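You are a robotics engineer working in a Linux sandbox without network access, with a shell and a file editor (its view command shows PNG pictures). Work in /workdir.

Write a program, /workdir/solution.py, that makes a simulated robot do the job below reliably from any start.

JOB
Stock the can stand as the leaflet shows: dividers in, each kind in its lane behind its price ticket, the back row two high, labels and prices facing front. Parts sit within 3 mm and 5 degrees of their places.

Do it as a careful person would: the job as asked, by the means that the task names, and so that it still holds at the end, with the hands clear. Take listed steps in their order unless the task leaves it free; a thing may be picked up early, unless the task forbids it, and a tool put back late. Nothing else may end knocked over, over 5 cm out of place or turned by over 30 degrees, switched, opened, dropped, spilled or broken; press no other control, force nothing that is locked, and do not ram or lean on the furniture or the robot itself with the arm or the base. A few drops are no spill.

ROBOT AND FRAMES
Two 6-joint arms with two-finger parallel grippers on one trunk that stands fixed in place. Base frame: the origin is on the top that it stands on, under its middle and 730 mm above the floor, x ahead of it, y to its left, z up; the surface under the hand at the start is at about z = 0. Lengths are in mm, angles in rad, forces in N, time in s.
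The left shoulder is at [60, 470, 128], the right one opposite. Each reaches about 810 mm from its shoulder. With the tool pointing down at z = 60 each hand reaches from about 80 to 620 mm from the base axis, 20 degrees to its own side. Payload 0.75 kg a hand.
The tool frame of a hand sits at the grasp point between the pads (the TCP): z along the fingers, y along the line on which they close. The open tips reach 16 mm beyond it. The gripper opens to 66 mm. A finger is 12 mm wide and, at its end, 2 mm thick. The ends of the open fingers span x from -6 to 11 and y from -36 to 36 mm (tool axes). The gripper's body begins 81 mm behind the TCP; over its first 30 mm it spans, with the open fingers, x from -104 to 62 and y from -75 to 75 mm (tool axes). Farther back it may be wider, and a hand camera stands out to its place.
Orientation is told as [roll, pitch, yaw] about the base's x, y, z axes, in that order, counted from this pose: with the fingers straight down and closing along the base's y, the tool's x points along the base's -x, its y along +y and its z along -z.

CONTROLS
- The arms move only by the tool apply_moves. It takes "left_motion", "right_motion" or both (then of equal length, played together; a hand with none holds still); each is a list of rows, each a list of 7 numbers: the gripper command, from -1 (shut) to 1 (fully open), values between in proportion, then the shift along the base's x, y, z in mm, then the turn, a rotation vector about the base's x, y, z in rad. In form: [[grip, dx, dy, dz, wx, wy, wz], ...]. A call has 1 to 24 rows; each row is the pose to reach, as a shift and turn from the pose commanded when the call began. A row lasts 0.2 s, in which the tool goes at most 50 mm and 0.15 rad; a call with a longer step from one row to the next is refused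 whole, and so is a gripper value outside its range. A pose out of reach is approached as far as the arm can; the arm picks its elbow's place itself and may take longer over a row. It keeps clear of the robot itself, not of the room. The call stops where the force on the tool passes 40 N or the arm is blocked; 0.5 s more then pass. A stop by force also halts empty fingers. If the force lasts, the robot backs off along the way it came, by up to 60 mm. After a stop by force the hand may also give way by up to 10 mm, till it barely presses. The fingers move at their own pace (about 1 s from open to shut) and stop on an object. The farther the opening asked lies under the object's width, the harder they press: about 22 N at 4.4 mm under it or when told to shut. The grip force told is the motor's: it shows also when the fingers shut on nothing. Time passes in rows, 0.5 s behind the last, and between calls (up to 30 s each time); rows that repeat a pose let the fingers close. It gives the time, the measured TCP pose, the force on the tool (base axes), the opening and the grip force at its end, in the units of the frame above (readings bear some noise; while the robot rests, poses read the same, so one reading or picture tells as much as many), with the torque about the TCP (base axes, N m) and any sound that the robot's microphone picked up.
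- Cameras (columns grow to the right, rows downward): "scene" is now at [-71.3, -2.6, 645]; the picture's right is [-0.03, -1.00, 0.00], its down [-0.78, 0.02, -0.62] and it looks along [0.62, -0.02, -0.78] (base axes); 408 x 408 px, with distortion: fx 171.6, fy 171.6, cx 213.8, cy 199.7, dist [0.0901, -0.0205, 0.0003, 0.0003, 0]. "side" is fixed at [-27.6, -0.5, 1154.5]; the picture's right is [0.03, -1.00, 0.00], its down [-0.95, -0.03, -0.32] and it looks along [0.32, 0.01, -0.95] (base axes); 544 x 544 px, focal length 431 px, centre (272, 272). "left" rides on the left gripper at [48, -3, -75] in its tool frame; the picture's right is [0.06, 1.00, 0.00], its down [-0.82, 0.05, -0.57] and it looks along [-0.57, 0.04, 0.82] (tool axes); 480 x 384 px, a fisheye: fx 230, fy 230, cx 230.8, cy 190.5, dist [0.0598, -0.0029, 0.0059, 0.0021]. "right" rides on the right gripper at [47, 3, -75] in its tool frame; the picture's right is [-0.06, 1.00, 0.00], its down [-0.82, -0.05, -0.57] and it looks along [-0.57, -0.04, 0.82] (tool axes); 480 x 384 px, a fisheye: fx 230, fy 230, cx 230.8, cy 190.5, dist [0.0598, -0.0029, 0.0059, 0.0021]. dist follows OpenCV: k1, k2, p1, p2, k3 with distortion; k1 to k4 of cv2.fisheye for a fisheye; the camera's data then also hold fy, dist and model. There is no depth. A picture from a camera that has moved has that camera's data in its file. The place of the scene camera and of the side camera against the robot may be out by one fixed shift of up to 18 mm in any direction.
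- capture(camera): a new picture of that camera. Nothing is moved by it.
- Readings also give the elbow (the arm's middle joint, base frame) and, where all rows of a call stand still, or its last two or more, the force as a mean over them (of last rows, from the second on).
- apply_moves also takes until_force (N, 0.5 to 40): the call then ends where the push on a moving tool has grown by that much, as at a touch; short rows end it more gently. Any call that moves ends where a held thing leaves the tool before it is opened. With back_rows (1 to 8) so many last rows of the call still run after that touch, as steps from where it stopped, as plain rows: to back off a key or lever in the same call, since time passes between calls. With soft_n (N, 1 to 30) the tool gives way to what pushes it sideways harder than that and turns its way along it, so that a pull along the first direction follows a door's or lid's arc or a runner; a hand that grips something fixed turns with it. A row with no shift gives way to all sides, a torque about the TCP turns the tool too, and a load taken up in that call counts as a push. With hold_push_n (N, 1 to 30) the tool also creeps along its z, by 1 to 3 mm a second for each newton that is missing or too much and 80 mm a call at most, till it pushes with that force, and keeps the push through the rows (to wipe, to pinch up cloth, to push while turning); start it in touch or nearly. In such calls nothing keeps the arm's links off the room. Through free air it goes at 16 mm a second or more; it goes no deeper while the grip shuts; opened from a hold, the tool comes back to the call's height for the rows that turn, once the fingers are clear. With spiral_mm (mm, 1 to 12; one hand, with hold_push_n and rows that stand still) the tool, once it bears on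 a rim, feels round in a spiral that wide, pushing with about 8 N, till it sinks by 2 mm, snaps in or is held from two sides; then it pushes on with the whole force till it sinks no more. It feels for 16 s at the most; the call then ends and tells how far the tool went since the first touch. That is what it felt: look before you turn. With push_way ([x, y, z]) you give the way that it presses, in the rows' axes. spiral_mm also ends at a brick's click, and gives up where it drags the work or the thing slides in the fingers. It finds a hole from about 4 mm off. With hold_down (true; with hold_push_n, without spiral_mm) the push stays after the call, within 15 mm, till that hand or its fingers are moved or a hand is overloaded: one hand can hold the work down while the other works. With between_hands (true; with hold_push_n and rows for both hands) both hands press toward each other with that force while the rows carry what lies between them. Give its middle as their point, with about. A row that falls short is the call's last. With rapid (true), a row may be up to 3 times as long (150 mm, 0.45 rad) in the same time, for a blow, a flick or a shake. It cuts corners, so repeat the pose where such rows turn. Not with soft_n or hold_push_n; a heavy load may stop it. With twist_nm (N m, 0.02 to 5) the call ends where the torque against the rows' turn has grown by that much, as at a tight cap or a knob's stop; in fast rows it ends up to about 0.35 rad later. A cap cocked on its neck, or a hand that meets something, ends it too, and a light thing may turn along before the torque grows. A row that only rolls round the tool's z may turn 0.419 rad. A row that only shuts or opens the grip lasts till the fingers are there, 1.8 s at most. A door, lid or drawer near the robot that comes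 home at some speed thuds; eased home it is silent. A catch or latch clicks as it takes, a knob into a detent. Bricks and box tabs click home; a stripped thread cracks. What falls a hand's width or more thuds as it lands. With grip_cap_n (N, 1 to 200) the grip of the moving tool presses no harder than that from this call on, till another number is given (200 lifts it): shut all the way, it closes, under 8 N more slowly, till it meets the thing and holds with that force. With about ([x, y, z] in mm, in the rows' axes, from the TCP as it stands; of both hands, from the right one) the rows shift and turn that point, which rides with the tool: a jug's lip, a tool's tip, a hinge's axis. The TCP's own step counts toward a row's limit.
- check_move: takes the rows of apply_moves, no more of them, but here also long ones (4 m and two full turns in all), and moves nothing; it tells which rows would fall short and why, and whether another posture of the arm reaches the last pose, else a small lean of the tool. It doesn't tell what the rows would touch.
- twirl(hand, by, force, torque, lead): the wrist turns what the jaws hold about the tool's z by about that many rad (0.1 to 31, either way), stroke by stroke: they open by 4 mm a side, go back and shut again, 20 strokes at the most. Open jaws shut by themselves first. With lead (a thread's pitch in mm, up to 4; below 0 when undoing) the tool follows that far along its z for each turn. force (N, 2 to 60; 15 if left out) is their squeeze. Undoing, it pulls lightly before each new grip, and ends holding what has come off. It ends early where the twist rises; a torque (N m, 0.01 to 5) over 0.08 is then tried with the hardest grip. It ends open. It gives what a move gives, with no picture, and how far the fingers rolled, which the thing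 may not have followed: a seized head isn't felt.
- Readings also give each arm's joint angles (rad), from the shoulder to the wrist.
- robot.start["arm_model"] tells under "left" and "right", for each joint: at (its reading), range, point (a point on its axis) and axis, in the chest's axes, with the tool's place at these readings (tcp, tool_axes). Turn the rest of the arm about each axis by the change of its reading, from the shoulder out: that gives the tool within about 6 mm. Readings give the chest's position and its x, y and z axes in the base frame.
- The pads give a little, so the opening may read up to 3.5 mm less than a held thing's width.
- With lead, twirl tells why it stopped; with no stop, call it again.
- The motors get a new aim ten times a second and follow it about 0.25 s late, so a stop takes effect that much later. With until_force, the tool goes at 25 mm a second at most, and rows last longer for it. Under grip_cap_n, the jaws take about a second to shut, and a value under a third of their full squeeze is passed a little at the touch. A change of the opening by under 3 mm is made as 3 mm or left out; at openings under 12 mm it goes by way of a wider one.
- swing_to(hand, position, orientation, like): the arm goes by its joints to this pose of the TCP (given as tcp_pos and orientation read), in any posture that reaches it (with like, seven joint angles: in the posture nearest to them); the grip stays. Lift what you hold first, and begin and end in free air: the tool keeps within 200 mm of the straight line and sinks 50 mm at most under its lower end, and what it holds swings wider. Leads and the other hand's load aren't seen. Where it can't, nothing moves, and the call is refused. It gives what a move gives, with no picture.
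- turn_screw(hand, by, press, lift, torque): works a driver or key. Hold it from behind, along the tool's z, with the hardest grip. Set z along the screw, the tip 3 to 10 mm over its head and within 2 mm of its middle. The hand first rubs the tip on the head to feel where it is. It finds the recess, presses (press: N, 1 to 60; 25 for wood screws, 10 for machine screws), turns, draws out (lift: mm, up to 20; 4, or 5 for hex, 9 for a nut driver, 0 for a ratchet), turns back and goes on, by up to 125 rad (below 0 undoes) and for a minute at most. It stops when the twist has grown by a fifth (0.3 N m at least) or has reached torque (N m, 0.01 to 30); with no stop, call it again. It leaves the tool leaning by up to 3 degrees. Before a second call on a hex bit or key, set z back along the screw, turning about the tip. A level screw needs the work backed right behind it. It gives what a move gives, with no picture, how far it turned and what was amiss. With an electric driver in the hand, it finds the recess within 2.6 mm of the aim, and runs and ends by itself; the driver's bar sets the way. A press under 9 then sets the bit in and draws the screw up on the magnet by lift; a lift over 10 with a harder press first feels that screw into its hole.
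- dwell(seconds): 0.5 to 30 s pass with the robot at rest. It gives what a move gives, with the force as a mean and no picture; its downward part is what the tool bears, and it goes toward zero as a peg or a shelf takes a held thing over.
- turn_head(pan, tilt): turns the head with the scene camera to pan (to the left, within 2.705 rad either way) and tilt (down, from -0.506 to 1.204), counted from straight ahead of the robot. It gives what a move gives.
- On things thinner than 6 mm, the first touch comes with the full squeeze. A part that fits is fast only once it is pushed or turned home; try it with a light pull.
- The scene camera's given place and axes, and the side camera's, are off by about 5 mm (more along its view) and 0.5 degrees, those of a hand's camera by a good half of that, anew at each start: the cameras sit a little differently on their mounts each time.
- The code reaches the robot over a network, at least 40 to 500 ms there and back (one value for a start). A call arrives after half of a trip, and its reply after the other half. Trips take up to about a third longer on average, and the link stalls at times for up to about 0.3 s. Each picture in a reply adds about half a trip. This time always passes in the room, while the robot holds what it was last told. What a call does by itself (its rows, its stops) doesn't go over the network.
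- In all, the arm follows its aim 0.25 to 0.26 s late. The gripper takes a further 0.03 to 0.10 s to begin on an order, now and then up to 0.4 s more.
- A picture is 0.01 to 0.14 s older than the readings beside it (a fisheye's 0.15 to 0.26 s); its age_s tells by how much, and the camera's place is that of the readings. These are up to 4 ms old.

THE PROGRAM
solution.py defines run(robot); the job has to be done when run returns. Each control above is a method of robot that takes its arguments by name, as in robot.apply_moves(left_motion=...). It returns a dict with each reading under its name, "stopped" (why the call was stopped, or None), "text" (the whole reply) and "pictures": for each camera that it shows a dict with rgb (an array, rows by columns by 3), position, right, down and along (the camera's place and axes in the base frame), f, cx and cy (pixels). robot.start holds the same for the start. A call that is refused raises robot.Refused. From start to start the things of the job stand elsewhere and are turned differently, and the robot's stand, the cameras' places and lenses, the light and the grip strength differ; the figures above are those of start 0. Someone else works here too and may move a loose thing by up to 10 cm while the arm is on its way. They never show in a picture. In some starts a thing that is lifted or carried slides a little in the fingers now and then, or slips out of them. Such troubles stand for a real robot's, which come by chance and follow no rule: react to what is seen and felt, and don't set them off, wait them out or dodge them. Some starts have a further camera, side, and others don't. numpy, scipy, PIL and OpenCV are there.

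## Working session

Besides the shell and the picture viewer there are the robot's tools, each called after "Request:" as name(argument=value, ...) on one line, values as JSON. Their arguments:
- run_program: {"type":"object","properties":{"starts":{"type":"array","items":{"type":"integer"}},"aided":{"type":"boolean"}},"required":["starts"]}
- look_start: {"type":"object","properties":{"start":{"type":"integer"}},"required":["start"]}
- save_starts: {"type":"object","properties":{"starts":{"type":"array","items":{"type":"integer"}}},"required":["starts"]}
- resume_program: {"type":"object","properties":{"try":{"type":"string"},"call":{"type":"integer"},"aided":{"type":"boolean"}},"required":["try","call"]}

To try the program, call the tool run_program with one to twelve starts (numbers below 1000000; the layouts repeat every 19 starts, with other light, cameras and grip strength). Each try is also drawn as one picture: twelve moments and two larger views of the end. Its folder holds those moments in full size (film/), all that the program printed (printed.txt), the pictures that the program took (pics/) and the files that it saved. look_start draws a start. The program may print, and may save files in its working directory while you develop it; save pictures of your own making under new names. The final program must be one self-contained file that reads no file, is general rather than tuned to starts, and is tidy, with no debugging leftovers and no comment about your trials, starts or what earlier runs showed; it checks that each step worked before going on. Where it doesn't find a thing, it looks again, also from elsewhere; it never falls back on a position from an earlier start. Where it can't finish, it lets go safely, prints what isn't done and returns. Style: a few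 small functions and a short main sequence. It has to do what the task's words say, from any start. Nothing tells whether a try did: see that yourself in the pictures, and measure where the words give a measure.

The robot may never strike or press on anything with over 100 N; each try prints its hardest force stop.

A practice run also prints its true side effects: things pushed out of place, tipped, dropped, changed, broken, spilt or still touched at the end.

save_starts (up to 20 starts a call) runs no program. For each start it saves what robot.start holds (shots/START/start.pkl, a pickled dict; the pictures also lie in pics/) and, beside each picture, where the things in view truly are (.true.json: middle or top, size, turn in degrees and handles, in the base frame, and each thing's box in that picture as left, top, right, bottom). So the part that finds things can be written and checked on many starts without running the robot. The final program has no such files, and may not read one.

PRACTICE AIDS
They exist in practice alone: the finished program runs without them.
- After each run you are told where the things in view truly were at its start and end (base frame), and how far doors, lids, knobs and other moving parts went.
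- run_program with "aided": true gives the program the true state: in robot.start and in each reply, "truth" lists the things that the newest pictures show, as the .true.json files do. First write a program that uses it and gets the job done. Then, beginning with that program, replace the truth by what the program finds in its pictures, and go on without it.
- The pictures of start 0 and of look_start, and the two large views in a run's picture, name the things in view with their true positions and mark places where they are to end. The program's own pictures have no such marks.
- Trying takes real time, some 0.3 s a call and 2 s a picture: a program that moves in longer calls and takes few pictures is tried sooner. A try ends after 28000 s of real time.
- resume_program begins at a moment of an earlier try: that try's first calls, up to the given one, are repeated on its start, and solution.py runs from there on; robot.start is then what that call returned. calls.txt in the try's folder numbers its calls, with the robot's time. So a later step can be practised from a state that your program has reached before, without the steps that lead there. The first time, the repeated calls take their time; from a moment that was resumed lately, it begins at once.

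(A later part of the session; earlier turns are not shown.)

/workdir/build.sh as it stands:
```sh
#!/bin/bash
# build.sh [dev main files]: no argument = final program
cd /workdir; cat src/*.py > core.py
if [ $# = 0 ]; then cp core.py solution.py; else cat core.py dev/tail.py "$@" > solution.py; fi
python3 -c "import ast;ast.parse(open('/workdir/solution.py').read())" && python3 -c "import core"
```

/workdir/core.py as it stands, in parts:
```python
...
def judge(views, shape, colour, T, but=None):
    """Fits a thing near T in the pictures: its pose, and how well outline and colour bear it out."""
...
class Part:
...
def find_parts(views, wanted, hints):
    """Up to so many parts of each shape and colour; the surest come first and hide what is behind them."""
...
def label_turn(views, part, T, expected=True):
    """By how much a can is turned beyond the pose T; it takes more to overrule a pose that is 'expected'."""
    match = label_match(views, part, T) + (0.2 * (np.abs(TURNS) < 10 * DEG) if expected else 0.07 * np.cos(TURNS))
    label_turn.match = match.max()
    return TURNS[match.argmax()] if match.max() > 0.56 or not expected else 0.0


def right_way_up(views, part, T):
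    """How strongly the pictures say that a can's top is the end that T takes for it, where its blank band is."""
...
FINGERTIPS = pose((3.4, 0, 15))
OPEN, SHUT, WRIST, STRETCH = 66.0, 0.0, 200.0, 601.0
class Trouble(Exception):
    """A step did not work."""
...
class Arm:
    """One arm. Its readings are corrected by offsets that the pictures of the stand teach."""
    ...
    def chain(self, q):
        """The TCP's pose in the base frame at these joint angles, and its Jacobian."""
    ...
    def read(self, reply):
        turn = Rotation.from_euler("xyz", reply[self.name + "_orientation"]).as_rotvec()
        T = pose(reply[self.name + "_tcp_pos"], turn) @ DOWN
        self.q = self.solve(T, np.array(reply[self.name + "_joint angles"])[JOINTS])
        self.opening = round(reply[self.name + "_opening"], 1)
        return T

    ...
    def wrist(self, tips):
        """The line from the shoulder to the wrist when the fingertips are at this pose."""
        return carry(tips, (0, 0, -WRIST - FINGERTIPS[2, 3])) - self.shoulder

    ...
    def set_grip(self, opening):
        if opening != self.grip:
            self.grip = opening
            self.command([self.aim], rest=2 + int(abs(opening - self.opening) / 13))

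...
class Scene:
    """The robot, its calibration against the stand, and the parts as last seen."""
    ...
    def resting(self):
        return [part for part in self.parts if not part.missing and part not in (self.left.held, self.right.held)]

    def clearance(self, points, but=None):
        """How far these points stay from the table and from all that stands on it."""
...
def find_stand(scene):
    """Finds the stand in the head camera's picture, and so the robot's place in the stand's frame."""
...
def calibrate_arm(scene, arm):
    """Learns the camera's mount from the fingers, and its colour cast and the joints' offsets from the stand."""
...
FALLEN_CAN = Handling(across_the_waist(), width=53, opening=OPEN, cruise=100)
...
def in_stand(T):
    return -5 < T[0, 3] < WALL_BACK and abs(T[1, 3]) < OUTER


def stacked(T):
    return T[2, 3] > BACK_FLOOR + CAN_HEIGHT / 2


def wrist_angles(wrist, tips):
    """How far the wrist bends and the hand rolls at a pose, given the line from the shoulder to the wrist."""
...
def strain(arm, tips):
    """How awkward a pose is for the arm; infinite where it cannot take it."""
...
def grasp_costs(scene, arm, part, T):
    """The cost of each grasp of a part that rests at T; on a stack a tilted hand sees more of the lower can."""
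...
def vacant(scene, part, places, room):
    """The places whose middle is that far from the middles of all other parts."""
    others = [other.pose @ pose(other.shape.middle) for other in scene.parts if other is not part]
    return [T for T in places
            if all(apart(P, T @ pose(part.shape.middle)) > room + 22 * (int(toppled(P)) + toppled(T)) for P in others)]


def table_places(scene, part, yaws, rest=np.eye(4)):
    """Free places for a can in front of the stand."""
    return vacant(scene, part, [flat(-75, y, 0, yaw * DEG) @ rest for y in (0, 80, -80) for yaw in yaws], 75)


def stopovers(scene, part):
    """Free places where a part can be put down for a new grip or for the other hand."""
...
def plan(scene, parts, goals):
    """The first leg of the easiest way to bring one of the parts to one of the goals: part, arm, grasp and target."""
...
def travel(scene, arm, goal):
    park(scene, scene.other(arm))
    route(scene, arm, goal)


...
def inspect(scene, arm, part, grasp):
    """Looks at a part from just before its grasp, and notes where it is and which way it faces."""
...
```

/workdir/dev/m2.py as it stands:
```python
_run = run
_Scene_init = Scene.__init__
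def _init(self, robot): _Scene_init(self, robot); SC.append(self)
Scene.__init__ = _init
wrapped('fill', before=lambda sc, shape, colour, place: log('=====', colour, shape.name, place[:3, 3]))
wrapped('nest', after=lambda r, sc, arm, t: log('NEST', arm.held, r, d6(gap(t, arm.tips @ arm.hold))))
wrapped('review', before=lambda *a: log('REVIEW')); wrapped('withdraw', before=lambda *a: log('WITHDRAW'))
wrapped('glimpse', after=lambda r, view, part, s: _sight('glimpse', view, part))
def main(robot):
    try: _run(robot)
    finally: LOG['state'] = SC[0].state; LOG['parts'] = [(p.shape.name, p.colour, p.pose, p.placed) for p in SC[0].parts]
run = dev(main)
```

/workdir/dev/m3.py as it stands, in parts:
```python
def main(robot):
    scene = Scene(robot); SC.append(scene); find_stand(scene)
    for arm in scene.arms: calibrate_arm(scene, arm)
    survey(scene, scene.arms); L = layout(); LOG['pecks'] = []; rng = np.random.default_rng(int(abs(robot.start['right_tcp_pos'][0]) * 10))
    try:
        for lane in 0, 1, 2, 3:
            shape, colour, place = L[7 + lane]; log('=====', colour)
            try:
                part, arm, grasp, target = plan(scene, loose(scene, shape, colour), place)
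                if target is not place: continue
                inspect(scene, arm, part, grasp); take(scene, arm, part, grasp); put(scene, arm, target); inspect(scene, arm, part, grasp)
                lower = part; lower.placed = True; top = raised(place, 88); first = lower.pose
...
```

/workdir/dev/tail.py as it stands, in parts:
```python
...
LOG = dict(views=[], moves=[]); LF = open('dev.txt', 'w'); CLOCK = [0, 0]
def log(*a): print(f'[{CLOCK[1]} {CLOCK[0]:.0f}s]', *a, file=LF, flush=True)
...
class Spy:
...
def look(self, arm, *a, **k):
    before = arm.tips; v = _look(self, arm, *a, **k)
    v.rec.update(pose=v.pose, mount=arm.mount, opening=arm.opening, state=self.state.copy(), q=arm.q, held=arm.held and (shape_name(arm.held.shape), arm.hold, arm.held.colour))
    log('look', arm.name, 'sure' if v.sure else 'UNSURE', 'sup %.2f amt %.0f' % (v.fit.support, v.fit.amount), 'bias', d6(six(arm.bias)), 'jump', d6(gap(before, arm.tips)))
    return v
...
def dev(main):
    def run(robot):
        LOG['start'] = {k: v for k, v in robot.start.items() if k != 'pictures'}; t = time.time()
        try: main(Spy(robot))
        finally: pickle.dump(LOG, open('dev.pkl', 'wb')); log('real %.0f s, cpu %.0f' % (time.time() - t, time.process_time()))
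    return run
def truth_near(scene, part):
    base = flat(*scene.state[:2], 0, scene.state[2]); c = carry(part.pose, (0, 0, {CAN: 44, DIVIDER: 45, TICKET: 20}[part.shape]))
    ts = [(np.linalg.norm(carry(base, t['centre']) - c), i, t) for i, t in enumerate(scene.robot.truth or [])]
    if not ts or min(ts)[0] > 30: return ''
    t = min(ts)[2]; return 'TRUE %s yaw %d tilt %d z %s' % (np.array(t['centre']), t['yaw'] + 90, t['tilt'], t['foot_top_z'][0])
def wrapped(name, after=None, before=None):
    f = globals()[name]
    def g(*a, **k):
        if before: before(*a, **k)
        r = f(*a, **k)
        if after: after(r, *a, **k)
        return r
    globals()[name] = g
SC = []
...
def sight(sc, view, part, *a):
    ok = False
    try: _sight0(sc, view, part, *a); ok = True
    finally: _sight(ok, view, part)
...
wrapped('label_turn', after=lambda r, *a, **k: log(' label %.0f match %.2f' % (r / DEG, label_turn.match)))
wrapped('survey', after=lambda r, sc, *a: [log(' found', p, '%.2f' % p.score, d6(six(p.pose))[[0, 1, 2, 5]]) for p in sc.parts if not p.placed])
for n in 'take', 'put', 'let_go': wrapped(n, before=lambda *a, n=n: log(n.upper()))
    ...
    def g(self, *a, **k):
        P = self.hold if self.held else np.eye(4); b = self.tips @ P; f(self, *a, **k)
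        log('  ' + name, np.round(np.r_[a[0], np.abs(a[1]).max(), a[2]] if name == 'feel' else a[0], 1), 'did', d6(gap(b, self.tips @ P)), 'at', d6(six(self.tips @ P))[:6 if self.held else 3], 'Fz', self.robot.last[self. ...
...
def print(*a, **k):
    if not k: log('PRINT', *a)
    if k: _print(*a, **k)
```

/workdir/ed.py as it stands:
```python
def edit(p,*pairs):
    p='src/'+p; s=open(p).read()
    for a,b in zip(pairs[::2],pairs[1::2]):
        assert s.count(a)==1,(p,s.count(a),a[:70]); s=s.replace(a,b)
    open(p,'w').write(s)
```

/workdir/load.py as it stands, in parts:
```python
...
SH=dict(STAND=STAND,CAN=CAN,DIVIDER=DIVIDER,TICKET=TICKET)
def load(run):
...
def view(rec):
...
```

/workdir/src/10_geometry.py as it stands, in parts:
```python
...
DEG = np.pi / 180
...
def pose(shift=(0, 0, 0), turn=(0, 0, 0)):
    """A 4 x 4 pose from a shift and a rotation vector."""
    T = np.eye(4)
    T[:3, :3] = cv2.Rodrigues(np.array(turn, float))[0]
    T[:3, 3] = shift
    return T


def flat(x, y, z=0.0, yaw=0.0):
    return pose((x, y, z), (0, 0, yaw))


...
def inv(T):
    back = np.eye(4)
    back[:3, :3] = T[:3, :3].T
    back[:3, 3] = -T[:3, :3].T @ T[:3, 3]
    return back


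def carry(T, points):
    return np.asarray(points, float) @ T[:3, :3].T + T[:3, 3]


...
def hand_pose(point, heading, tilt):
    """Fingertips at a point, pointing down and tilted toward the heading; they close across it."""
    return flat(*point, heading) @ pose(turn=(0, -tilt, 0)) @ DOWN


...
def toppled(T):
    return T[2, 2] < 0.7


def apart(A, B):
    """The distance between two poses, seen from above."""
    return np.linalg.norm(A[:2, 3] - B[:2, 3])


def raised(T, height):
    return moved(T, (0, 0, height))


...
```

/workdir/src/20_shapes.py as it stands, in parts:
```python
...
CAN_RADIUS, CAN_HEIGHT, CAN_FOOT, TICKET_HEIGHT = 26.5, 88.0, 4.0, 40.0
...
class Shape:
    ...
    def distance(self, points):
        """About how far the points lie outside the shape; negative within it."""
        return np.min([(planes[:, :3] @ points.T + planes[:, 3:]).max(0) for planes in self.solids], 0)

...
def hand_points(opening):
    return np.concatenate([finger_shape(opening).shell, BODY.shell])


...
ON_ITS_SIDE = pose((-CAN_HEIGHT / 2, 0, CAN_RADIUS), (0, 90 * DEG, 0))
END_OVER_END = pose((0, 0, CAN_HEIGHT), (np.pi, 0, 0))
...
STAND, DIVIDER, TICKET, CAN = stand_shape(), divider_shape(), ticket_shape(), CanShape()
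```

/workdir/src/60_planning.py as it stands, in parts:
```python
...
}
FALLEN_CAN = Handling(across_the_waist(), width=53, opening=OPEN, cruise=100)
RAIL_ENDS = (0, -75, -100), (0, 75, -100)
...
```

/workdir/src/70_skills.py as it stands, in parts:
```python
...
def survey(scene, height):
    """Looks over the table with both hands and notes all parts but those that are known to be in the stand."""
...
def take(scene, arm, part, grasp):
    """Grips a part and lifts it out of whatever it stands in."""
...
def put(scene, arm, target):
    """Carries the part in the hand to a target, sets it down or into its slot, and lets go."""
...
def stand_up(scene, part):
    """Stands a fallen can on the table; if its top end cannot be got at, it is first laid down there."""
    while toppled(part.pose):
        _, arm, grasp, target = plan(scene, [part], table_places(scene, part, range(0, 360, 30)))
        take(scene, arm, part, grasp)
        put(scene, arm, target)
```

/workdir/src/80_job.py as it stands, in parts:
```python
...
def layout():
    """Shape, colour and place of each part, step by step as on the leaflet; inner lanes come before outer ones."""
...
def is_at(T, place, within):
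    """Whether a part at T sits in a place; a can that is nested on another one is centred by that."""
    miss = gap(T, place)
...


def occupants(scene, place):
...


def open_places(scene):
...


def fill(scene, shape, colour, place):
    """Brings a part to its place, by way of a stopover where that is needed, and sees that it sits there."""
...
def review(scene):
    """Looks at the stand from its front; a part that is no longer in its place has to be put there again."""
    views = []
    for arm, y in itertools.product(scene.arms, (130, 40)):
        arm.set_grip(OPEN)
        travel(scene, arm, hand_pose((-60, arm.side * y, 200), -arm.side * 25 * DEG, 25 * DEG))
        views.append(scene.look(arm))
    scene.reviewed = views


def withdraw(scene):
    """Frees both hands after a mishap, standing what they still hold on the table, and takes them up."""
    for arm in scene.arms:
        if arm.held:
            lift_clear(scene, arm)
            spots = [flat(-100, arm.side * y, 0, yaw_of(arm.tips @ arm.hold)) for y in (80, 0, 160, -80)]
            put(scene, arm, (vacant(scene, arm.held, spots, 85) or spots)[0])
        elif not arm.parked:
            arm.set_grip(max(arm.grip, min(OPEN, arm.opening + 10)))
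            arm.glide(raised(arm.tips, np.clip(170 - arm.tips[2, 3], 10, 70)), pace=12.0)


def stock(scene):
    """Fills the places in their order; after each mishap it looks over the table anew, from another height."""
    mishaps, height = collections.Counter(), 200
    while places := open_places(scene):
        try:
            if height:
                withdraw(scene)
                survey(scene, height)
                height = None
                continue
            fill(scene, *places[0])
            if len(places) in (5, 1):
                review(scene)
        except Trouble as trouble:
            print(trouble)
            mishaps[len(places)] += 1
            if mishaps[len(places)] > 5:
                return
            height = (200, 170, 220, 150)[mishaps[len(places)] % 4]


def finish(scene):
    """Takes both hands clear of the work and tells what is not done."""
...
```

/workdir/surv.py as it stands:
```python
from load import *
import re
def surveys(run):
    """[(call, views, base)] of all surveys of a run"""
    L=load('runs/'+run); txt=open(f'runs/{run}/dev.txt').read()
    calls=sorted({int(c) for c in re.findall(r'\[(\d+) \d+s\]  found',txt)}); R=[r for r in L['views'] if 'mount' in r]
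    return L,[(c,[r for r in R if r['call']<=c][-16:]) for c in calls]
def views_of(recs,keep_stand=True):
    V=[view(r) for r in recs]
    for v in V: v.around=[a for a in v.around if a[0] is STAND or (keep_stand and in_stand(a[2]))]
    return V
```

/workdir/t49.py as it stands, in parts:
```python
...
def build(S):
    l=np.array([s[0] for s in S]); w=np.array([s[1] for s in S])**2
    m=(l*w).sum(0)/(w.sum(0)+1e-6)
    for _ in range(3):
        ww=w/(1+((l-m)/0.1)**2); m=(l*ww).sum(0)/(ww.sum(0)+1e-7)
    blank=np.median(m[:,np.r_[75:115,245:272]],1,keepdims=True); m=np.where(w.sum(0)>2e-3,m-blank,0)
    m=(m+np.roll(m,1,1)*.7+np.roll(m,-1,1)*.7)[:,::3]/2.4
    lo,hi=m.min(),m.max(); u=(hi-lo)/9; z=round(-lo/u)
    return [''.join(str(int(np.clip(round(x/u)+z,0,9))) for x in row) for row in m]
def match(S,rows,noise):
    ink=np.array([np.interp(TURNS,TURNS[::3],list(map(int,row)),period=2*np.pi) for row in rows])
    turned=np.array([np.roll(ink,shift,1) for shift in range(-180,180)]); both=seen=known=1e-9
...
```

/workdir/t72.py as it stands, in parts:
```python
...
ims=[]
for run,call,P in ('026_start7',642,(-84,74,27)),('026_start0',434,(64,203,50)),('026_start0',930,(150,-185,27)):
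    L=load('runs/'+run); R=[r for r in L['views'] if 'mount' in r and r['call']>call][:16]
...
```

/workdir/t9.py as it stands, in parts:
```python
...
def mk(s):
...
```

```bash
cd /workdir && python3 - <<'E'
from ed import edit
edit('70_skills.py','''    while toppled(part.pose):
        _, arm, grasp, target = plan(scene, [part], table_places(scene, part, range(0, 360, 30)))
        take(scene, arm, part, grasp)
        put(scene, arm, target)
''','''    for _ in range(3):
        _, arm, grasp, target = plan(scene, [part], table_places(scene, part, range(0, 360, 30)))
        take(scene, arm, part, grasp)
        put(scene, arm, target)
        if not toppled(target):
            return
    raise Trouble(f"the {part} still lies on its side")
''')
edit('80_job.py','''    """Looks at the stand from its front; a part that is no longer in its place has to be put there again."""''',
'''    """Looks at the full stand from its front; an uncovered can that seems out of place has to be seen to again."""''',
'''    scene.reviewed = views
''','''    for part in scene.resting():
        if part.shape is CAN and not occupants(scene, raised(part.pose, CAN_HEIGHT - CAN_FOOT)):
            score, T = judge(views, CAN, part.colour, part.pose, part)
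            part.placed = score > 0.4 and apart(T, part.pose) < 2.5 and abs(label_turn(views, part, T)) < 5 * DEG
''',
'''            put(scene, arm, (vacant(scene, arm.held, spots, 85) or spots)[0])
''','''            put(scene, arm, arm.held.pose if toppled(arm.held.pose) else (vacant(scene, arm.held, spots, 85) or spots)[0])
''',
'''    mishaps, height = collections.Counter(), 200
    while places := open_places(scene):
        try:
            if height:
                withdraw(scene)
                survey(scene, height)
                height = None
                continue
            fill(scene, *places[0])
            if len(places) in (5, 1):
                review(scene)
        except Trouble as trouble:
            print(trouble)
            mishaps[len(places)] += 1
            if mishaps[len(places)] > 5:
                return
            height = (200, 170, 220, 150)[mishaps[len(places)] % 4]
''','''    mishaps, known = collections.Counter(), bool(scene.parts)
    while places := open_places(scene):
        fallen = [part for part in scene.resting() if toppled(part.pose)]
        try:
            if not known:
                withdraw(scene)
                survey(scene, (200, 170, 220, 150)[mishaps[len(places)] % 4])
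            elif fallen:
                stand_up(scene, fallen[0])
            else:
                fill(scene, *places[0])
            known = not (known and fallen)
        except Trouble as trouble:
            mishaps[len(places)] += 1
            if mishaps[len(places)] > 5:
                raise
            print(trouble)
            known = False
''',
'''        stock(scene)
    except''','''        stock(scene)
        review(scene)
        stock(scene)
    except''')
E
./build.sh dev/m2.py; cat > t80.py <<'E'
# offline: wrist angles, review scores
from surv import *
import types
L=load('runs/027_start9'); a=Arm(types.SimpleNamespace(start=pickle.load(open('shots/9/start.pkl','rb'))),'left',np.zeros(27),slice(3,15)); E=[]
for m in L['moves']:
    if m['arm']=='left':
        T=a.chain(m['q'])[0]@FINGERTIPS; E.append(np.array(wrist_angles(a.wrist(T),T))-np.abs(m['q'][4:]))
print('wrist angle err',np.abs(E).max(0)*1000)
for s in 9,11,12,14,16,17,18:
    run=f'runs/027_start{s}'; L=load(run); c=int(re.findall(r'\[(\d+) \d+s\] REVIEW',open(run+'/dev.txt').read())[-1])
    R=[r for r in L['views'] if r['call']>c][:4]; V=[view(r) for r in R]; P=[Part(SH[n],k,T) for n,T,g,k in R[0]['around'] if n!='STAND']
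    for v in V: v.around=v.around[:1]+[(p,p.shape,p.pose,1.0) for p in P]
    o=''
    for p in P:
        if p.shape is CAN and not 40<p.pose[2,3]<70:
            sc,T=judge(V,CAN,p.colour,p.pose,p); t=label_turn(V,p,T); o+=' %s %.2f/%.1f/%.0f/%.2f'%(p.colour[0]+'ft'[int(stacked(T))],sc,apart(T,p.pose),t/DEG,label_turn.match)
    print(s,o)
E
cat > t81.py <<'E'
# offline: surveys with fallen cans
from surv import *
import time
for run,call in ('026_start7',642),('026_start0',434),('026_start0',930):
    L=load('runs/'+run); R=[r for r in L['views'] if 'mount' in r and r['call']>call][:16]; V=views_of(R); t=time.time()
    wanted=collections.Counter((s,c) for s,c,_ in layout()); wanted.subtract((a[1],a[0][0]) for a in V[0].around[1:])
    print(run,call,{(k[0].name,k[1]):n for k,n in wanted.items() if n})
    for p in find_parts(V,wanted,layout()):
        o=''
        if toppled(p.pose): o='up %.2f vs %.2f axis'%(right_way_up(V,p,p.pose),right_way_up(V,p,p.pose@END_OVER_END))+str(p.pose[:3,2].round(2)*100)
        print('  ',p,'%.2f'%p.score,carry(p.pose,CAN.middle),o)
    print('  %.0f s'%(time.time()-t))
E
python3 t80.py & python3 t81.py > t81.log; wait; cat t81.log
```

```text
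wrist angle err [30. 16.]
9  rf 0.71/1.4/0/0.86 yf 0.75/0.6/0/0.72 rt 0.72/1.4/-1/0.86 yt 0.68/1.4/0/0.87 gt 0.63/1.4/1/0.97 bf 0.67/1.0/-1/0.97 gf 0.57/1.0/1/0.92 bt 0.66/2.6/0/0.97
11  yf 0.73/0.2/0/0.74 rf 0.72/1.2/0/0.89 yt 0.62/3.6/1/0.86 rt 0.72/2.2/-1/0.87 bf 0.64/0.4/0/0.96 gf 0.59/1.1/0/0.92 bt 0.65/2.2/0/0.97 gt 0.64/1.7/0/0.94
12  rf 0.64/1.5/0/0.86 yt 0.57/2.9/2/0.82 rt 0.67/2.0/-1/0.85 gt 0.61/2.2/2/0.94 bt 0.61/1.1/2/0.92 yf 0.68/0.8/1/0.71 bf 0.65/0.3/-1/0.89 gf 0.56/0.9/0/0.91
14  rf 0.67/0.9/-1/0.83 yf 0.71/0.6/0/0.69 bf 0.61/0.3/-1/0.91 gf 0.58/1.1/1/0.90 yt 0.58/2.5/1/0.83 rt 0.71/1.8/-1/0.86 gt 0.58/1.8/0/0.94 bt 0.62/1.0/0/0.97
16  yt 0.48/1.9/1/0.81 rf 0.64/1.0/0/0.88 yf 0.69/0.4/0/0.67 rt 0.68/1.2/-1/0.84 bt 0.58/2.0/1/0.88 bf 0.58/0.5/-1/0.93 gt 0.54/2.2/0/0.93 gf 0.60/0.9/0/0.91
17  yt 0.55/3.2/1/0.84 bt 0.62/2.5/2/0.95 rt 0.71/2.3/-1/0.83 yf 0.72/0.6/1/0.71 gt 0.55/2.3/0/0.97 rf 0.73/1.1/-1/0.90 bf 0.63/0.1/-1/0.94 gf 0.58/0.9/0/0.91
18  yf 0.73/0.7/0/0.67 rt 0.68/2.3/-1/0.81 yt 0.53/2.3/1/0.81 rf 0.72/1.1/0/0.88 bt 0.59/2.0/2/0.90 bf 0.61/0.3/0/0.89 gt 0.59/1.8/0/0.95 gf 0.59/1.0/0/0.88
026_start7 642 {('can', 'red'): 1, ('can', 'green'): 1, ('can', 'blue'): 1}
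   blue can 0.70 [137.8 453.8  48.3] 
   green can 0.61 [  40.8 -342.7   49. ] 
   red can 0.75 [-84.7  75.2  26. ] up 2.67 vs 1.95 axis[-82.  57.   0.]
  21 s
026_start0 434 {('can', 'yellow'): 2, ('can', 'red'): 2, ('can', 'green'): 2, ('can', 'blue'): 3}
   red can 0.74 [  8.2 420.2  49. ] 
   red can 0.73 [  7.1 337.   49.1] 
   blue can 0.70 [-75.1 421.1  49.7] 
   yellow can 0.68 [  65.9 -341.7   49.6] 
   yellow can 0.62 [ 232.1 -360.    48.9] 
   blue can 0.62 [ 91.1 418.9  49. ] 
   green can 0.57 [ 139.7 -433.6   49.5] 
   blue can 0.72 [ 64.5 203.2  50. ] up 2.40 vs 2.97 axis[  8. 100.   1.]
   green can 0.53 [ 148.9 -350.8   49.2] 
  64 s
026_start0 930 {('can', 'green'): 1, ('can', 'blue'): 1}
   blue can 0.70 [ 64.5 203.1  50. ] up 2.43 vs 2.98 axis[  9. 100.  -0.]
   green can 0.65 [ 172.6 -188.1   25.9] up 2.96 vs 1.76 axis[  2. 100.  -2.]
  55 s
```

```bash
cd /workdir && python3 - <<'E'
from ed import edit
edit('80_job.py','''    for part in scene.resting():
        if part.shape is CAN and not occupants(scene, raised(part.pose, CAN_HEIGHT - CAN_FOOT)):
            score, T = judge(views, CAN, part.colour, part.pose, part)
            part.placed = score > 0.4 and apart(T, part.pose) < 2.5 and abs(label_turn(views, part, T)) < 5 * DEG
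''','''    for _, colour, place in layout()[-8:]:
        for part in occupants(scene, place):
            score, T = judge(views, CAN, colour, part.pose, part)
            part.placed = score > 0.35 and is_at(T @ flat(0, 0, 0, label_turn(views, part, T)), place, 2.8)
''','''an uncovered can that seems out of place has to be seen to again''','''a front or top can that seems out of place has to be seen to again''')
E
cat > dev/m4.py <<'E'
_Scene_init = Scene.__init__
def _init(self, robot): _Scene_init(self, robot); SC.append(self)
Scene.__init__ = _init
wrapped('fill', before=lambda sc, shape, colour, place: log('=====', colour, shape.name, place[:3, 3]))
wrapped('stand_up', before=lambda sc, p: log('STANDUP', p, carry(p.pose, CAN.middle), p.pose[:3, 2] * 100), after=lambda r, sc, p: log('STOOD', p, truth_near(sc, p)))
wrapped('withdraw', before=lambda *a: log('WITHDRAW'))
_handling_of = handling_of; LAYING = []
def handling_of(part): return FALLEN_CAN if part in LAYING else _handling_of(part)
def orbit(scene, part):
    for arm in scene.arms:
        arm.set_grip(OPEN); d = part.pose[:3, 3] - arm.shoulder; ahead = np.arctan2(d[1], d[0])
        for h in (-140, -100, -50, 0, 50, 100, 140):
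            h = ahead + h * DEG
            for tilt in 15, 0:
                T = hand_pose(carry(flat(*part.pose[:2, 3], 0, h), (-60, 0, 112)), h, tilt * DEG)
                if strain(arm, T) < 8 and scene.clearance(carry(T, hand_points(OPEN))) > 10:
                    travel(scene, arm, T); sight(scene, scene.look(arm), part, 3.0); break
def lay(scene, part, rng):
    LAYING.append(part)
    try:
        for _ in range(400):
            T = flat(rng.uniform(-150, 150), rng.uniform(-290, 290), 0, rng.uniform(-np.pi, np.pi)) @ ON_ITS_SIDE
            P = carry(T, CAN.shell)
            if STAND.distance(P).min() < 7 or in_stand(T @ pose(CAN.middle)) or any(p.shape.distance(carry(inv(p.pose), P)).min() < 45 for p in scene.resting() if p is not part): continue
            c = [(grasp_costs(scene, a, part, part.pose) + grasp_costs(scene, a, part, T), a) for a in scene.arms]
            c, arm = min(c, key=lambda x: x[0].min())
            if c.min() < 7: break
        else: raise Trouble('no place to lay')
        log('LAY', part, arm.name, carry(T, CAN.middle), T[:3, 2] * 100, 'cost %.1f' % c.min())
        take(scene, arm, part, FALLEN_CAN.grasps[c.argmin()][0]); put(scene, arm, T)
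    finally: LAYING.clear()
def recover(scene):
    for n in range(5):
        try:
            withdraw(scene); survey(scene, (200, 170, 220, 150)[n % 4])
            fallen = [p for p in scene.resting() if toppled(p.pose)]
            if not fallen: return
            stand_up(scene, fallen[0])
        except Trouble as t: print(t)
def main(robot):
    scene = Scene(robot); rng = np.random.default_rng(int(robot.start['right_tcp_pos'][0] * 10))
    find_stand(scene)
    for arm in scene.arms: calibrate_arm(scene, arm)
    survey(scene, 200)
    listed = [t for v in LOG['views'] for t in v['truth'] or []]
    for shape, colour, place in layout()[7:11]:
        try:
            base = flat(*scene.state[:2], 0, scene.state[2])
            parts = [p for p in scene.resting() if p.shape is CAN and p.colour == colour and any(np.linalg.norm(carry(base, t['centre']) - carry(p.pose, CAN.middle)) < 25 for t in listed)]
            part, arm, grasp, target = plan(scene, parts, stopovers(scene, parts[0]))
            inspect(scene, arm, part, grasp); take(scene, arm, part, grasp); put(scene, arm, target)
            orbit(scene, part); lay(scene, part, rng)
        except Trouble as t: print(t)
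        recover(scene)
        for _ in range(2):
            here = [p for p in scene.resting() if p.shape is CAN and abs(p.pose[1, 3]) < 150 and not in_stand(p.pose) and not toppled(p.pose) and p.colour == colour]
            if not here: break
            others = [p for p in scene.parts if p.shape is CAN and p.colour == colour and p is not here[0]]
            for p in others: p.placed = True
            try: fill(scene, shape, colour, place); log('FILLED', truth_near(scene, here[0]))
            except Trouble as t: print(t); recover(scene)
            for p in others: p.placed = False
    finish(scene)
run = dev(main)
E
sed -i "s/d6(six(p.pose))\[\[0, 1, 2, 5\]\]) for p in sc.parts if not p.placed\]/d6(six(p.pose))[[0, 1, 2, 5]], 'LYING' * int(toppled(p.pose))) for p in sc.parts if not p.placed]/" dev/tail.py
./build.sh dev/m4.py; cat > t82.py <<'E'
# dry run: can fallen cans be righted?
from t9 import *
rng=np.random.default_rng(1)
for s in 0,7,13:
    sc=mk(s); p=next(p for p in sc.parts if p.shape is CAN); n=0
    while n<7:
        T=flat(rng.uniform(-150,180),rng.uniform(-400,400),0,rng.uniform(-np.pi,np.pi))@ON_ITS_SIDE; P=carry(T,CAN.shell)
        if STAND.distance(P).min()<1 or in_stand(T@pose(CAN.middle)) or any(q.shape.distance(carry(inv(q.pose),P)).min()<10 for q in sc.parts if q is not p): continue
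        n+=1; p.pose=T; o=f'{s} {carry(T,CAN.middle)[:2]} ax {T[:2,2]*100}'; t=time.time()
        for i in range(3):
            try: _,arm,g,target=plan(sc,[p],table_places(sc,p,range(0,360,30)))
            except Trouble: o+=' FAIL'; break
            o+=' | %s tilt %.0f wrist %s -> %s'%(arm.name,np.degrees(np.arccos(-g[2,2])),*[np.array(wrist_angles(arm.wrist(X@g),X@g)) for X in (p.pose,target)]); p.pose=target
            if not toppled(target): break
        print(o,'%.0fs'%(time.time()-t))
E
python3 t82.py
```

```text
0 [-140.9  202.8] ax [97.1 23.7] | left tilt 42 wrist [1.4 2.2] -> [1.7 0.8] 1s
0 [-41.2 230.7] ax [ 32.8 -94.5] | left tilt 58 wrist [1.5 0.1] -> [0.6 2.5] 1s
0 [  -0.3 -292.8] ax [ 82.  -57.2] | right tilt 90 wrist [0.9 1.2] -> [1.  0.1] | left tilt 50 wrist [0.9 1.4] -> [1.6 0.9] 3s
0 [ -82.9 -190.1] ax [ -0.2 100. ] | right tilt 50 wrist [1.6 0.3] -> [0.5 2.3] 1s
0 [-57.5 -11.8] ax [-99.3  12.1] | left tilt 50 wrist [1.1 1.8] -> [1.6 0.9] 1s
0 [ -58.6 -271.5] ax [-98.2  18.8] | right tilt 42 wrist [1.  2.5] -> [1.7 0.6] 1s
0 [  20.3 -307.3] ax [71.4 70. ] FAIL 2s
7 [-136.9   22.9] ax [ 96.8 -25.3] | right tilt 50 wrist [1.3 2.2] -> [1.7 0.6] 1s
7 [-129.4  113.1] ax [-60.1  79.9] | left tilt 42 wrist [0.4 2.2] -> [1.2 1.2] 1s
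7 [-101.2  255.7] ax [40.7 91.3] | right tilt 130 wrist [0.5 0.5] -> [0.8 1.9] | right tilt 50 wrist [1.7 0.6] -> [0.5 2.2] 3s
7 [ 109.7 -246.7] ax [-32.3  94.6] | right tilt 90 wrist [1.  1.6] -> [1.1 0.4] | right tilt 42 wrist [0.5 2.2] -> [1.6 0.6] 3s
7 [134.2 301.2] ax [ 98.4 -17.6] FAIL 2s
7 [-79.  111.5] ax [-33.9  94.1] | left tilt 50 wrist [0.3 1.3] -> [1.4 1.1] 1s
7 [ 168.  -279.6] ax [ 99.4 -11.2] | right tilt 58 wrist [1.8 0.3] -> [0.6 2.6] 1s
13 [-141.9  138.8] ax [-87.4  48.7] | left tilt 50 wrist [0.8 1.1] -> [0.8 1.7] 1s
13 [122.9 308.4] ax [53.4 84.6] | left tilt 90 wrist [1.3 1.6] -> [0.9 1.2] | right tilt 42 wrist [0.8 2.1] -> [1.7 0.5] 3s
13 [-95.7 -99.9] ax [ 40.7 -91.3] | right tilt 50 wrist [0.6 2. ] -> [1.2 0.9] 1s
13 [-148.1 -190. ] ax [ 88.  -47.5] | right tilt 42 wrist [1.1 2.5] -> [1.7 0.5] 1s
13 [-115.   106.5] ax [ 73.1 -68.3] | right tilt 42 wrist [1.  1.8] -> [1.7 0.5] 1s
13 [ 178.7 -205.4] ax [  4.3 -99.9] FAIL 2s
13 [-125.8 -193.8] ax [-8.2 99.7] | right tilt 50 wrist [1.5 0.2] -> [0.4 2.4] 1s
```

```bash
cd /workdir && sed -i 's/width=53, opening=OPEN, cruise=100/width=53, opening=63, cruise=100/' src/60_planning.py && ./build.sh dev/m4.py
```

```text
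(no output)
```

Request:
run_program(starts=[19,20,22,23,25,26,28,32], aided=true)

```text
start 19: the program ran to its end; ended at 3680 s after 1518 calls; force stops 0; side effects: none; picture: runs/028_start19/film.png
truly, at the start (base frame, mm): divider middle [401.0, 224.0, 52.0], turned -102.0 degrees; divider middle [395.0, 197.0, 52.0], turned -102.0 degrees; divider middle [390.0, 169.0, 52.0], turned -102.0 degrees; blue price ticket middle [357.0, -236.0, 27.0], turned -107.0 degrees; yellow price ticket middle [280.0, -213.0, 27.0], turned -107.0 degrees; red price ticket middle [395.0, -248.0, 27.0], turned -107.0 degrees; green price ticket middle [318.0, -225.0, 27.0], turned -107.0 degrees; herring can middle [222.0, 390.0, 48.0], turned -57.0 degrees; pineapple can middle [353.0, -453.0, 48.0], turned -62.0 degrees; tomato paste can middle [303.0, 306.0, 48.0], turned -89.0 degrees; baked beans can middle [436.0, -462.0, 48.0], turned -120.0 degrees; herring can middle [386.0, 305.0, 48.0], turned -140.0 degrees; pineapple can middle [527.0, -388.0, 48.0], turned -109.0 degrees; tomato paste can middle [305.0, 389.0, 48.0], turned -101.0 degrees; baked beans can middle [518.0, -471.0, 48.0], turned -146.0 degrees; herring can middle [388.0, 388.0, 48.0], turned -140.0 degrees
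truly, at the end (base frame, mm): divider middle [401.0, 224.0, 52.0], turned -102.0 degrees; divider middle [395.0, 197.0, 52.0], turned -102.0 degrees; divider middle [390.0, 169.0, 52.0], turned -102.0 degrees; blue price ticket middle [357.0, -236.0, 27.0], turned -107.0 degrees; yellow price ticket middle [280.0, -213.0, 27.0], turned -107.0 degrees; red price ticket middle [395.0, -248.0, 27.0], turned -107.0 degrees; green price ticket middle [318.0, -225.0, 27.0], turned -107.0 degrees; herring can middle [222.0, 390.0, 48.0], turned -57.0 degrees; pineapple can middle [56.0, -83.0, 26.0], turned -124.0 degrees; tomato paste can middle [426.0, -65.0, 97.0], turned -89.0 degrees; baked beans can middle [426.0, -133.0, 97.0], turned -90.0 degrees; herring can middle [386.0, 305.0, 48.0], turned -140.0 degrees; pineapple can middle [527.0, -388.0, 48.0], turned -109.0 degrees; tomato paste can middle [305.0, 389.0, 48.0], turned -101.0 degrees; baked beans can middle [518.0, -471.0, 48.0], turned -146.0 degrees; herring can middle [388.0, 388.0, 48.0], turned -140.0 degrees

start 20: the program ran to its end; ended at 1239 s after 574 calls; force stops 0; side effects: none; picture: runs/028_start20/film.png
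truly, at the start (base frame, mm): divider middle [371.0, 228.0, 52.0], turned -79.0 degrees; divider middle [377.0, 201.0, 52.0], turned -79.0 degrees; divider middle [382.0, 173.0, 52.0], turned -79.0 degrees; blue price ticket middle [284.0, -231.0, 27.0], turned -102.0 degrees; yellow price ticket middle [206.0, -214.0, 27.0], turned -102.0 degrees; red price ticket middle [323.0, -239.0, 27.0], turned -102.0 degrees; green price ticket middle [245.0, -223.0, 27.0], turned -102.0 degrees; herring can middle [249.0, 425.0, 48.0], turned -63.0 degrees; pineapple can middle [241.0, -489.0, 48.0], turned -50.0 degrees; tomato paste can middle [322.0, 333.0, 48.0], turned -95.0 degrees; baked beans can middle [323.0, -480.0, 48.0], turned -107.0 degrees; herring can middle [405.0, 324.0, 48.0], turned -145.0 degrees; pineapple can middle [396.0, -388.0, 48.0], turned -96.0 degrees; tomato paste can middle [331.0, 415.0, 48.0], turned -106.0 degrees; baked beans can middle [406.0, -470.0, 48.0], turned -133.0 degrees; herring can middle [414.0, 406.0, 48.0], turned -146.0 degrees
truly, at the end (base frame, mm): divider middle [371.0, 228.0, 52.0], turned -79.0 degrees; divider middle [377.0, 201.0, 52.0], turned -79.0 degrees; divider middle [382.0, 173.0, 52.0], turned -79.0 degrees; blue price ticket middle [284.0, -231.0, 27.0], turned -102.0 degrees; yellow price ticket middle [206.0, -214.0, 27.0], turned -102.0 degrees; red price ticket middle [323.0, -239.0, 27.0], turned -102.0 degrees; green price ticket middle [245.0, -223.0, 27.0], turned -102.0 degrees; herring can middle [249.0, 425.0, 48.0], turned -63.0 degrees; pineapple can middle [241.0, -489.0, 48.0], turned -50.0 degrees; tomato paste can middle [322.0, 333.0, 48.0], turned -95.0 degrees; baked beans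 can middle [323.0, -480.0, 48.0], turned -107.0 degrees; herring can middle [427.0, 72.0, 97.0], turned -90.0 degrees; pineapple can middle [426.0, 4.0, 97.0], turned -90.0 degrees; tomato paste can middle [331.0, 415.0, 48.0], turned -114.0 degrees; baked beans can middle [427.0, -133.0, 97.0], turned -91.0 degrees; herring can middle [414.0, 406.0, 48.0], turned -146.0 degrees

start 22: the program ran to its end; ended at 1767 s after 895 calls; force stops 0; side effects: none; picture: runs/028_start22/film.png
truly, at the start (base frame, mm): divider middle [305.0, 256.0, 52.0], turned -93.0 degrees; divider middle [304.0, 228.0, 52.0], turned -93.0 degrees; divider middle [302.0, 200.0, 52.0], turned -93.0 degrees; blue price ticket middle [284.0, -237.0, 27.0], turned -100.0 degrees; yellow price ticket middle [205.0, -223.0, 27.0], turned -100.0 degrees; red price ticket middle [323.0, -244.0, 27.0], turned -100.0 degrees; green price ticket middle [244.0, -230.0, 27.0], turned -100.0 degrees; herring can middle [233.0, 440.0, 48.0], turned -65.0 degrees; pineapple can middle [213.0, -428.0, 48.0], turned -60.0 degrees; tomato paste can middle [304.0, 346.0, 48.0], turned -97.0 degrees; baked beans can middle [296.0, -434.0, 48.0], turned -117.0 degrees; herring can middle [386.0, 334.0, 48.0], turned -147.0 degrees; pineapple can middle [384.0, -357.0, 48.0], turned -107.0 degrees; tomato paste can middle [316.0, 428.0, 48.0], turned -108.0 degrees; baked beans can middle [379.0, -440.0, 48.0], turned -144.0 degrees; herring can middle [398.0, 416.0, 48.0], turned -148.0 degrees
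truly, at the end (base frame, mm): divider middle [305.0, 256.0, 52.0], turned -93.0 degrees; divider middle [304.0, 228.0, 52.0], turned -93.0 degrees; divider middle [302.0, 200.0, 52.0], turned -93.0 degrees; blue price ticket middle [284.0, -237.0, 27.0], turned -100.0 degrees; yellow price ticket middle [205.0, -223.0, 27.0], turned -100.0 degrees; red price ticket middle [323.0, -244.0, 27.0], turned -100.0 degrees; green price ticket middle [244.0, -230.0, 27.0], turned -100.0 degrees; herring can middle [233.0, 440.0, 48.0], turned -65.0 degrees; pineapple can middle [213.0, -428.0, 48.0], turned -60.0 degrees; tomato paste can middle [304.0, 346.0, 48.0], turned -97.0 degrees; baked beans can middle [296.0, -434.0, 48.0], turned -117.0 degrees; herring can middle [378.0, 72.0, 97.0], turned -90.0 degrees; pineapple can middle [377.0, 4.0, 97.0], turned -89.0 degrees; tomato paste can middle [376.0, -65.0, 97.0], turned -91.0 degrees; baked beans can middle [377.0, -133.0, 97.0], turned -91.0 degrees; herring can middle [398.0, 416.0, 48.0], turned -148.0 degrees

start 23: the program ran to its end; ended at 1939 s after 831 calls; force stops 0; side effects: none; picture: runs/028_start23/film.png
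truly, at the start (base frame, mm): divider middle [396.0, 179.0, 52.0], turned -95.0 degrees; divider middle [393.0, 151.0, 52.0], turned -95.0 degrees; divider middle [391.0, 123.0, 52.0], turned -95.0 degrees; blue price ticket middle [284.0, -292.0, 27.0], turned -93.0 degrees; yellow price ticket middle [204.0, -288.0, 27.0], turned -93.0 degrees; red price ticket middle [324.0, -294.0, 27.0], turned -93.0 degrees; green price ticket middle [244.0, -290.0, 27.0], turned -93.0 degrees; herring can middle [243.0, 390.0, 48.0], turned -73.0 degrees; pineapple can middle [421.0, -495.0, 48.0], turned -59.0 degrees; tomato paste can middle [299.0, 287.0, 48.0], turned -105.0 degrees; baked beans can middle [504.0, -500.0, 48.0], turned -117.0 degrees; herring can middle [378.0, 264.0, 48.0], turned -156.0 degrees; pineapple can middle [592.0, -421.0, 48.0], turned -106.0 degrees; tomato paste can middle [322.0, 367.0, 48.0], turned -117.0 degrees; baked beans can middle [587.0, -504.0, 48.0], turned -143.0 degrees; herring can middle [402.0, 343.0, 48.0], turned -156.0 degrees
truly, at the end (base frame, mm): divider middle [396.0, 179.0, 52.0], turned -95.0 degrees; divider middle [393.0, 151.0, 52.0], turned -95.0 degrees; divider middle [391.0, 123.0, 52.0], turned -95.0 degrees; blue price ticket middle [284.0, -292.0, 27.0], turned -93.0 degrees; yellow price ticket middle [204.0, -288.0, 27.0], turned -93.0 degrees; red price ticket middle [324.0, -294.0, 27.0], turned -93.0 degrees; green price ticket middle [244.0, -290.0, 27.0], turned -93.0 degrees; herring can middle [243.0, 390.0, 48.0], turned -73.0 degrees; pineapple can middle [427.0, -47.0, 97.0], turned -90.0 degrees; tomato paste can middle [426.0, -114.0, 97.0], turned -91.0 degrees; baked beans can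 middle [426.0, -183.0, 97.0], turned -91.0 degrees; herring can middle [428.0, 22.0, 97.0], turned -91.0 degrees; pineapple can middle [592.0, -421.0, 48.0], turned -106.0 degrees; tomato paste can middle [322.0, 367.0, 48.0], turned -117.0 degrees; baked beans can middle [587.0, -504.0, 48.0], turned -143.0 degrees; herring can middle [402.0, 343.0, 48.0], turned -156.0 degrees

start 25: the program ran to its end; ended at 1695 s after 831 calls; force stops 0; side effects: none; picture: runs/028_start25/film.png
truly, at the start (base frame, mm): divider middle [460.0, 189.0, 52.0], turned -79.0 degrees; divider middle [465.0, 161.0, 52.0], turned -79.0 degrees; divider middle [471.0, 134.0, 52.0], turned -79.0 degrees; blue price ticket middle [406.0, -312.0, 27.0], turned -91.0 degrees; yellow price ticket middle [326.0, -310.0, 27.0], turned -91.0 degrees; red price ticket middle [446.0, -312.0, 27.0], turned -91.0 degrees; green price ticket middle [366.0, -311.0, 27.0], turned -91.0 degrees; herring can middle [281.0, 359.0, 48.0], turned -58.0 degrees; pineapple can middle [397.0, -531.0, 48.0], turned -49.0 degrees; tomato paste can middle [362.0, 275.0, 48.0], turned -90.0 degrees; baked beans can middle [479.0, -520.0, 48.0], turned -106.0 degrees; herring can middle [445.0, 273.0, 48.0], turned -140.0 degrees; pineapple can middle [551.0, -428.0, 48.0], turned -96.0 degrees; tomato paste can middle [364.0, 358.0, 48.0], turned -101.0 degrees; baked beans can middle [562.0, -510.0, 48.0], turned -133.0 degrees; herring can middle [447.0, 356.0, 48.0], turned -141.0 degrees
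truly, at the end (base frame, mm): divider middle [460.0, 189.0, 52.0], turned -79.0 degrees; divider middle [465.0, 161.0, 52.0], turned -79.0 degrees; divider middle [471.0, 134.0, 52.0], turned -79.0 degrees; blue price ticket middle [406.0, -312.0, 27.0], turned -91.0 degrees; yellow price ticket middle [326.0, -310.0, 27.0], turned -91.0 degrees; red price ticket middle [446.0, -312.0, 27.0], turned -91.0 degrees; green price ticket middle [366.0, -311.0, 27.0], turned -91.0 degrees; herring can middle [281.0, 359.0, 48.0], turned -58.0 degrees; pineapple can middle [427.0, -47.0, 97.0], turned -89.0 degrees; tomato paste can middle [426.0, -115.0, 97.0], turned -90.0 degrees; baked beans can middle [426.0, -184.0, 97.0], turned -91.0 degrees; herring can middle [445.0, 273.0, 48.0], turned -140.0 degrees; pineapple can middle [551.0, -428.0, 48.0], turned -96.0 degrees; tomato paste can middle [364.0, 358.0, 48.0], turned -101.0 degrees; baked beans can middle [562.0, -510.0, 48.0], turned -133.0 degrees; herring can middle [426.0, 22.0, 97.0], turned -90.0 degrees

start 26: the program ran to its end; ended at 1934 s after 897 calls; force stops 0; side effects: none; picture: runs/028_start26/film.png
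truly, at the start (base frame, mm): divider middle [383.0, 159.0, 52.0], turned -85.0 degrees; divider middle [385.0, 131.0, 52.0], turned -85.0 degrees; divider middle [388.0, 103.0, 52.0], turned -85.0 degrees; blue price ticket middle [302.0, -333.0, 27.0], turned -91.0 degrees; yellow price ticket middle [222.0, -332.0, 27.0], turned -91.0 degrees; red price ticket middle [342.0, -334.0, 27.0], turned -91.0 degrees; green price ticket middle [262.0, -333.0, 27.0], turned -91.0 degrees; herring can middle [269.0, 358.0, 48.0], turned -51.0 degrees; pineapple can middle [255.0, -505.0, 48.0], turned -56.0 degrees; tomato paste can middle [359.0, 282.0, 48.0], turned -83.0 degrees; baked beans can middle [338.0, -505.0, 48.0], turned -113.0 degrees; herring can middle [442.0, 290.0, 48.0], turned -134.0 degrees; pineapple can middle [420.0, -421.0, 48.0], turned -102.0 degrees; tomato paste can middle [352.0, 365.0, 48.0], turned -95.0 degrees; baked beans can middle [421.0, -504.0, 48.0], turned -140.0 degrees; herring can middle [434.0, 373.0, 48.0], turned -134.0 degrees
truly, at the end (base frame, mm): divider middle [383.0, 159.0, 52.0], turned -85.0 degrees; divider middle [385.0, 131.0, 52.0], turned -85.0 degrees; divider middle [388.0, 103.0, 52.0], turned -85.0 degrees; blue price ticket middle [302.0, -333.0, 27.0], turned -91.0 degrees; yellow price ticket middle [222.0, -332.0, 27.0], turned -91.0 degrees; red price ticket middle [342.0, -334.0, 27.0], turned -91.0 degrees; green price ticket middle [262.0, -333.0, 27.0], turned -91.0 degrees; herring can middle [269.0, 358.0, 48.0], turned -51.0 degrees; pineapple can middle [255.0, -505.0, 48.0], turned -56.0 degrees; tomato paste can middle [426.0, -114.0, 97.0], turned -91.0 degrees; baked beans can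 middle [338.0, -505.0, 48.0], turned -113.0 degrees; herring can middle [427.0, 23.0, 97.0], turned -90.0 degrees; pineapple can middle [427.0, -47.0, 97.0], turned -89.0 degrees; tomato paste can middle [352.0, 365.0, 48.0], turned -95.0 degrees; baked beans can middle [427.0, -183.0, 97.0], turned -90.0 degrees; herring can middle [434.0, 373.0, 48.0], turned -134.0 degrees

start 28: the program ran to its end; ended at 1836 s after 832 calls; force stops 0; side effects: none; picture: runs/028_start28/film.png
truly, at the start (base frame, mm): divider middle [315.0, 214.0, 52.0], turned -77.0 degrees; divider middle [321.0, 187.0, 52.0], turned -77.0 degrees; divider middle [328.0, 160.0, 52.0], turned -77.0 degrees; blue price ticket middle [420.0, -252.0, 27.0], turned -93.0 degrees; yellow price ticket middle [340.0, -248.0, 27.0], turned -93.0 degrees; red price ticket middle [459.0, -254.0, 27.0], turned -93.0 degrees; green price ticket middle [380.0, -250.0, 27.0], turned -93.0 degrees; herring can middle [293.0, 392.0, 48.0], turned -49.0 degrees; pineapple can middle [235.0, -444.0, 48.0], turned -57.0 degrees; tomato paste can middle [386.0, 321.0, 48.0], turned -80.0 degrees; baked beans can middle [318.0, -445.0, 48.0], turned -115.0 degrees; herring can middle [469.0, 332.0, 48.0], turned -131.0 degrees; pineapple can middle [402.0, -364.0, 48.0], turned -104.0 degrees; tomato paste can middle [375.0, 403.0, 48.0], turned -92.0 degrees; baked beans can middle [401.0, -447.0, 48.0], turned -141.0 degrees; herring can middle [457.0, 414.0, 48.0], turned -132.0 degrees
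truly, at the end (base frame, mm): divider middle [315.0, 214.0, 52.0], turned -77.0 degrees; divider middle [321.0, 187.0, 52.0], turned -77.0 degrees; divider middle [328.0, 160.0, 52.0], turned -77.0 degrees; blue price ticket middle [420.0, -252.0, 27.0], turned -93.0 degrees; yellow price ticket middle [340.0, -248.0, 27.0], turned -93.0 degrees; red price ticket middle [459.0, -254.0, 27.0], turned -93.0 degrees; green price ticket middle [380.0, -250.0, 27.0], turned -93.0 degrees; herring can middle [293.0, 392.0, 48.0], turned -49.0 degrees; pineapple can middle [235.0, -444.0, 48.0], turned -57.0 degrees; tomato paste can middle [426.0, -65.0, 97.0], turned -90.0 degrees; baked beans can middle [426.0, -133.0, 97.0], turned -90.0 degrees; herring can middle [427.0, 72.0, 97.0], turned -90.0 degrees; pineapple can middle [427.0, 4.0, 97.0], turned -90.0 degrees; tomato paste can middle [375.0, 403.0, 48.0], turned -92.0 degrees; baked beans can middle [401.0, -447.0, 48.0], turned -141.0 degrees; herring can middle [457.0, 414.0, 48.0], turned -132.0 degrees

start 32: the program ran to its end; ended at 2386 s after 998 calls; force stops 2, the hardest at 40 N; side effects: none; picture: runs/028_start32/film.png
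truly, at the start (base frame, mm): divider middle [265.0, 236.0, 52.0], turned -119.0 degrees; divider middle [252.0, 212.0, 52.0], turned -119.0 degrees; divider middle [238.0, 187.0, 52.0], turned -119.0 degrees; blue price ticket middle [318.0, -243.0, 27.0], turned -81.0 degrees; yellow price ticket middle [239.0, -256.0, 27.0], turned -81.0 degrees; red price ticket middle [357.0, -237.0, 27.0], turned -81.0 degrees; green price ticket middle [278.0, -250.0, 27.0], turned -81.0 degrees; herring can middle [240.0, 421.0, 48.0], turned -51.0 degrees; pineapple can middle [255.0, -459.0, 48.0], turned -62.0 degrees; tomato paste can middle [330.0, 346.0, 48.0], turned -83.0 degrees; baked beans can middle [337.0, -467.0, 48.0], turned -119.0 degrees; herring can middle [413.0, 354.0, 48.0], turned -134.0 degrees; pineapple can middle [428.0, -393.0, 48.0], turned -108.0 degrees; tomato paste can middle [322.0, 429.0, 48.0], turned -95.0 degrees; baked beans can middle [420.0, -476.0, 48.0], turned -146.0 degrees; herring can middle [405.0, 437.0, 48.0], turned -134.0 degrees
truly, at the end (base frame, mm): divider middle [290.0, 284.0, 52.0], turned -103.0 degrees; divider middle [284.0, 257.0, 52.0], turned -103.0 degrees; divider middle [279.0, 232.0, 52.0], turned -103.0 degrees; blue price ticket middle [318.0, -243.0, 27.0], turned -81.0 degrees; yellow price ticket middle [239.0, -256.0, 27.0], turned -81.0 degrees; red price ticket middle [357.0, -237.0, 27.0], turned -81.0 degrees; green price ticket middle [278.0, -250.0, 27.0], turned -81.0 degrees; herring can middle [241.0, 427.0, 48.0], turned -52.0 degrees; pineapple can middle [377.0, 5.0, 97.0], turned -90.0 degrees; tomato paste can middle [377.0, -65.0, 97.0], turned -91.0 degrees; baked beans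 can middle [377.0, -133.0, 97.0], turned -90.0 degrees; herring can middle [377.0, 73.0, 97.0], turned -90.0 degrees; pineapple can middle [428.0, -393.0, 48.0], turned -108.0 degrees; tomato paste can middle [323.0, 433.0, 48.0], turned -96.0 degrees; baked beans can middle [420.0, -476.0, 48.0], turned -146.0 degrees; herring can middle [406.0, 439.0, 48.0], turned -135.0 degrees
```

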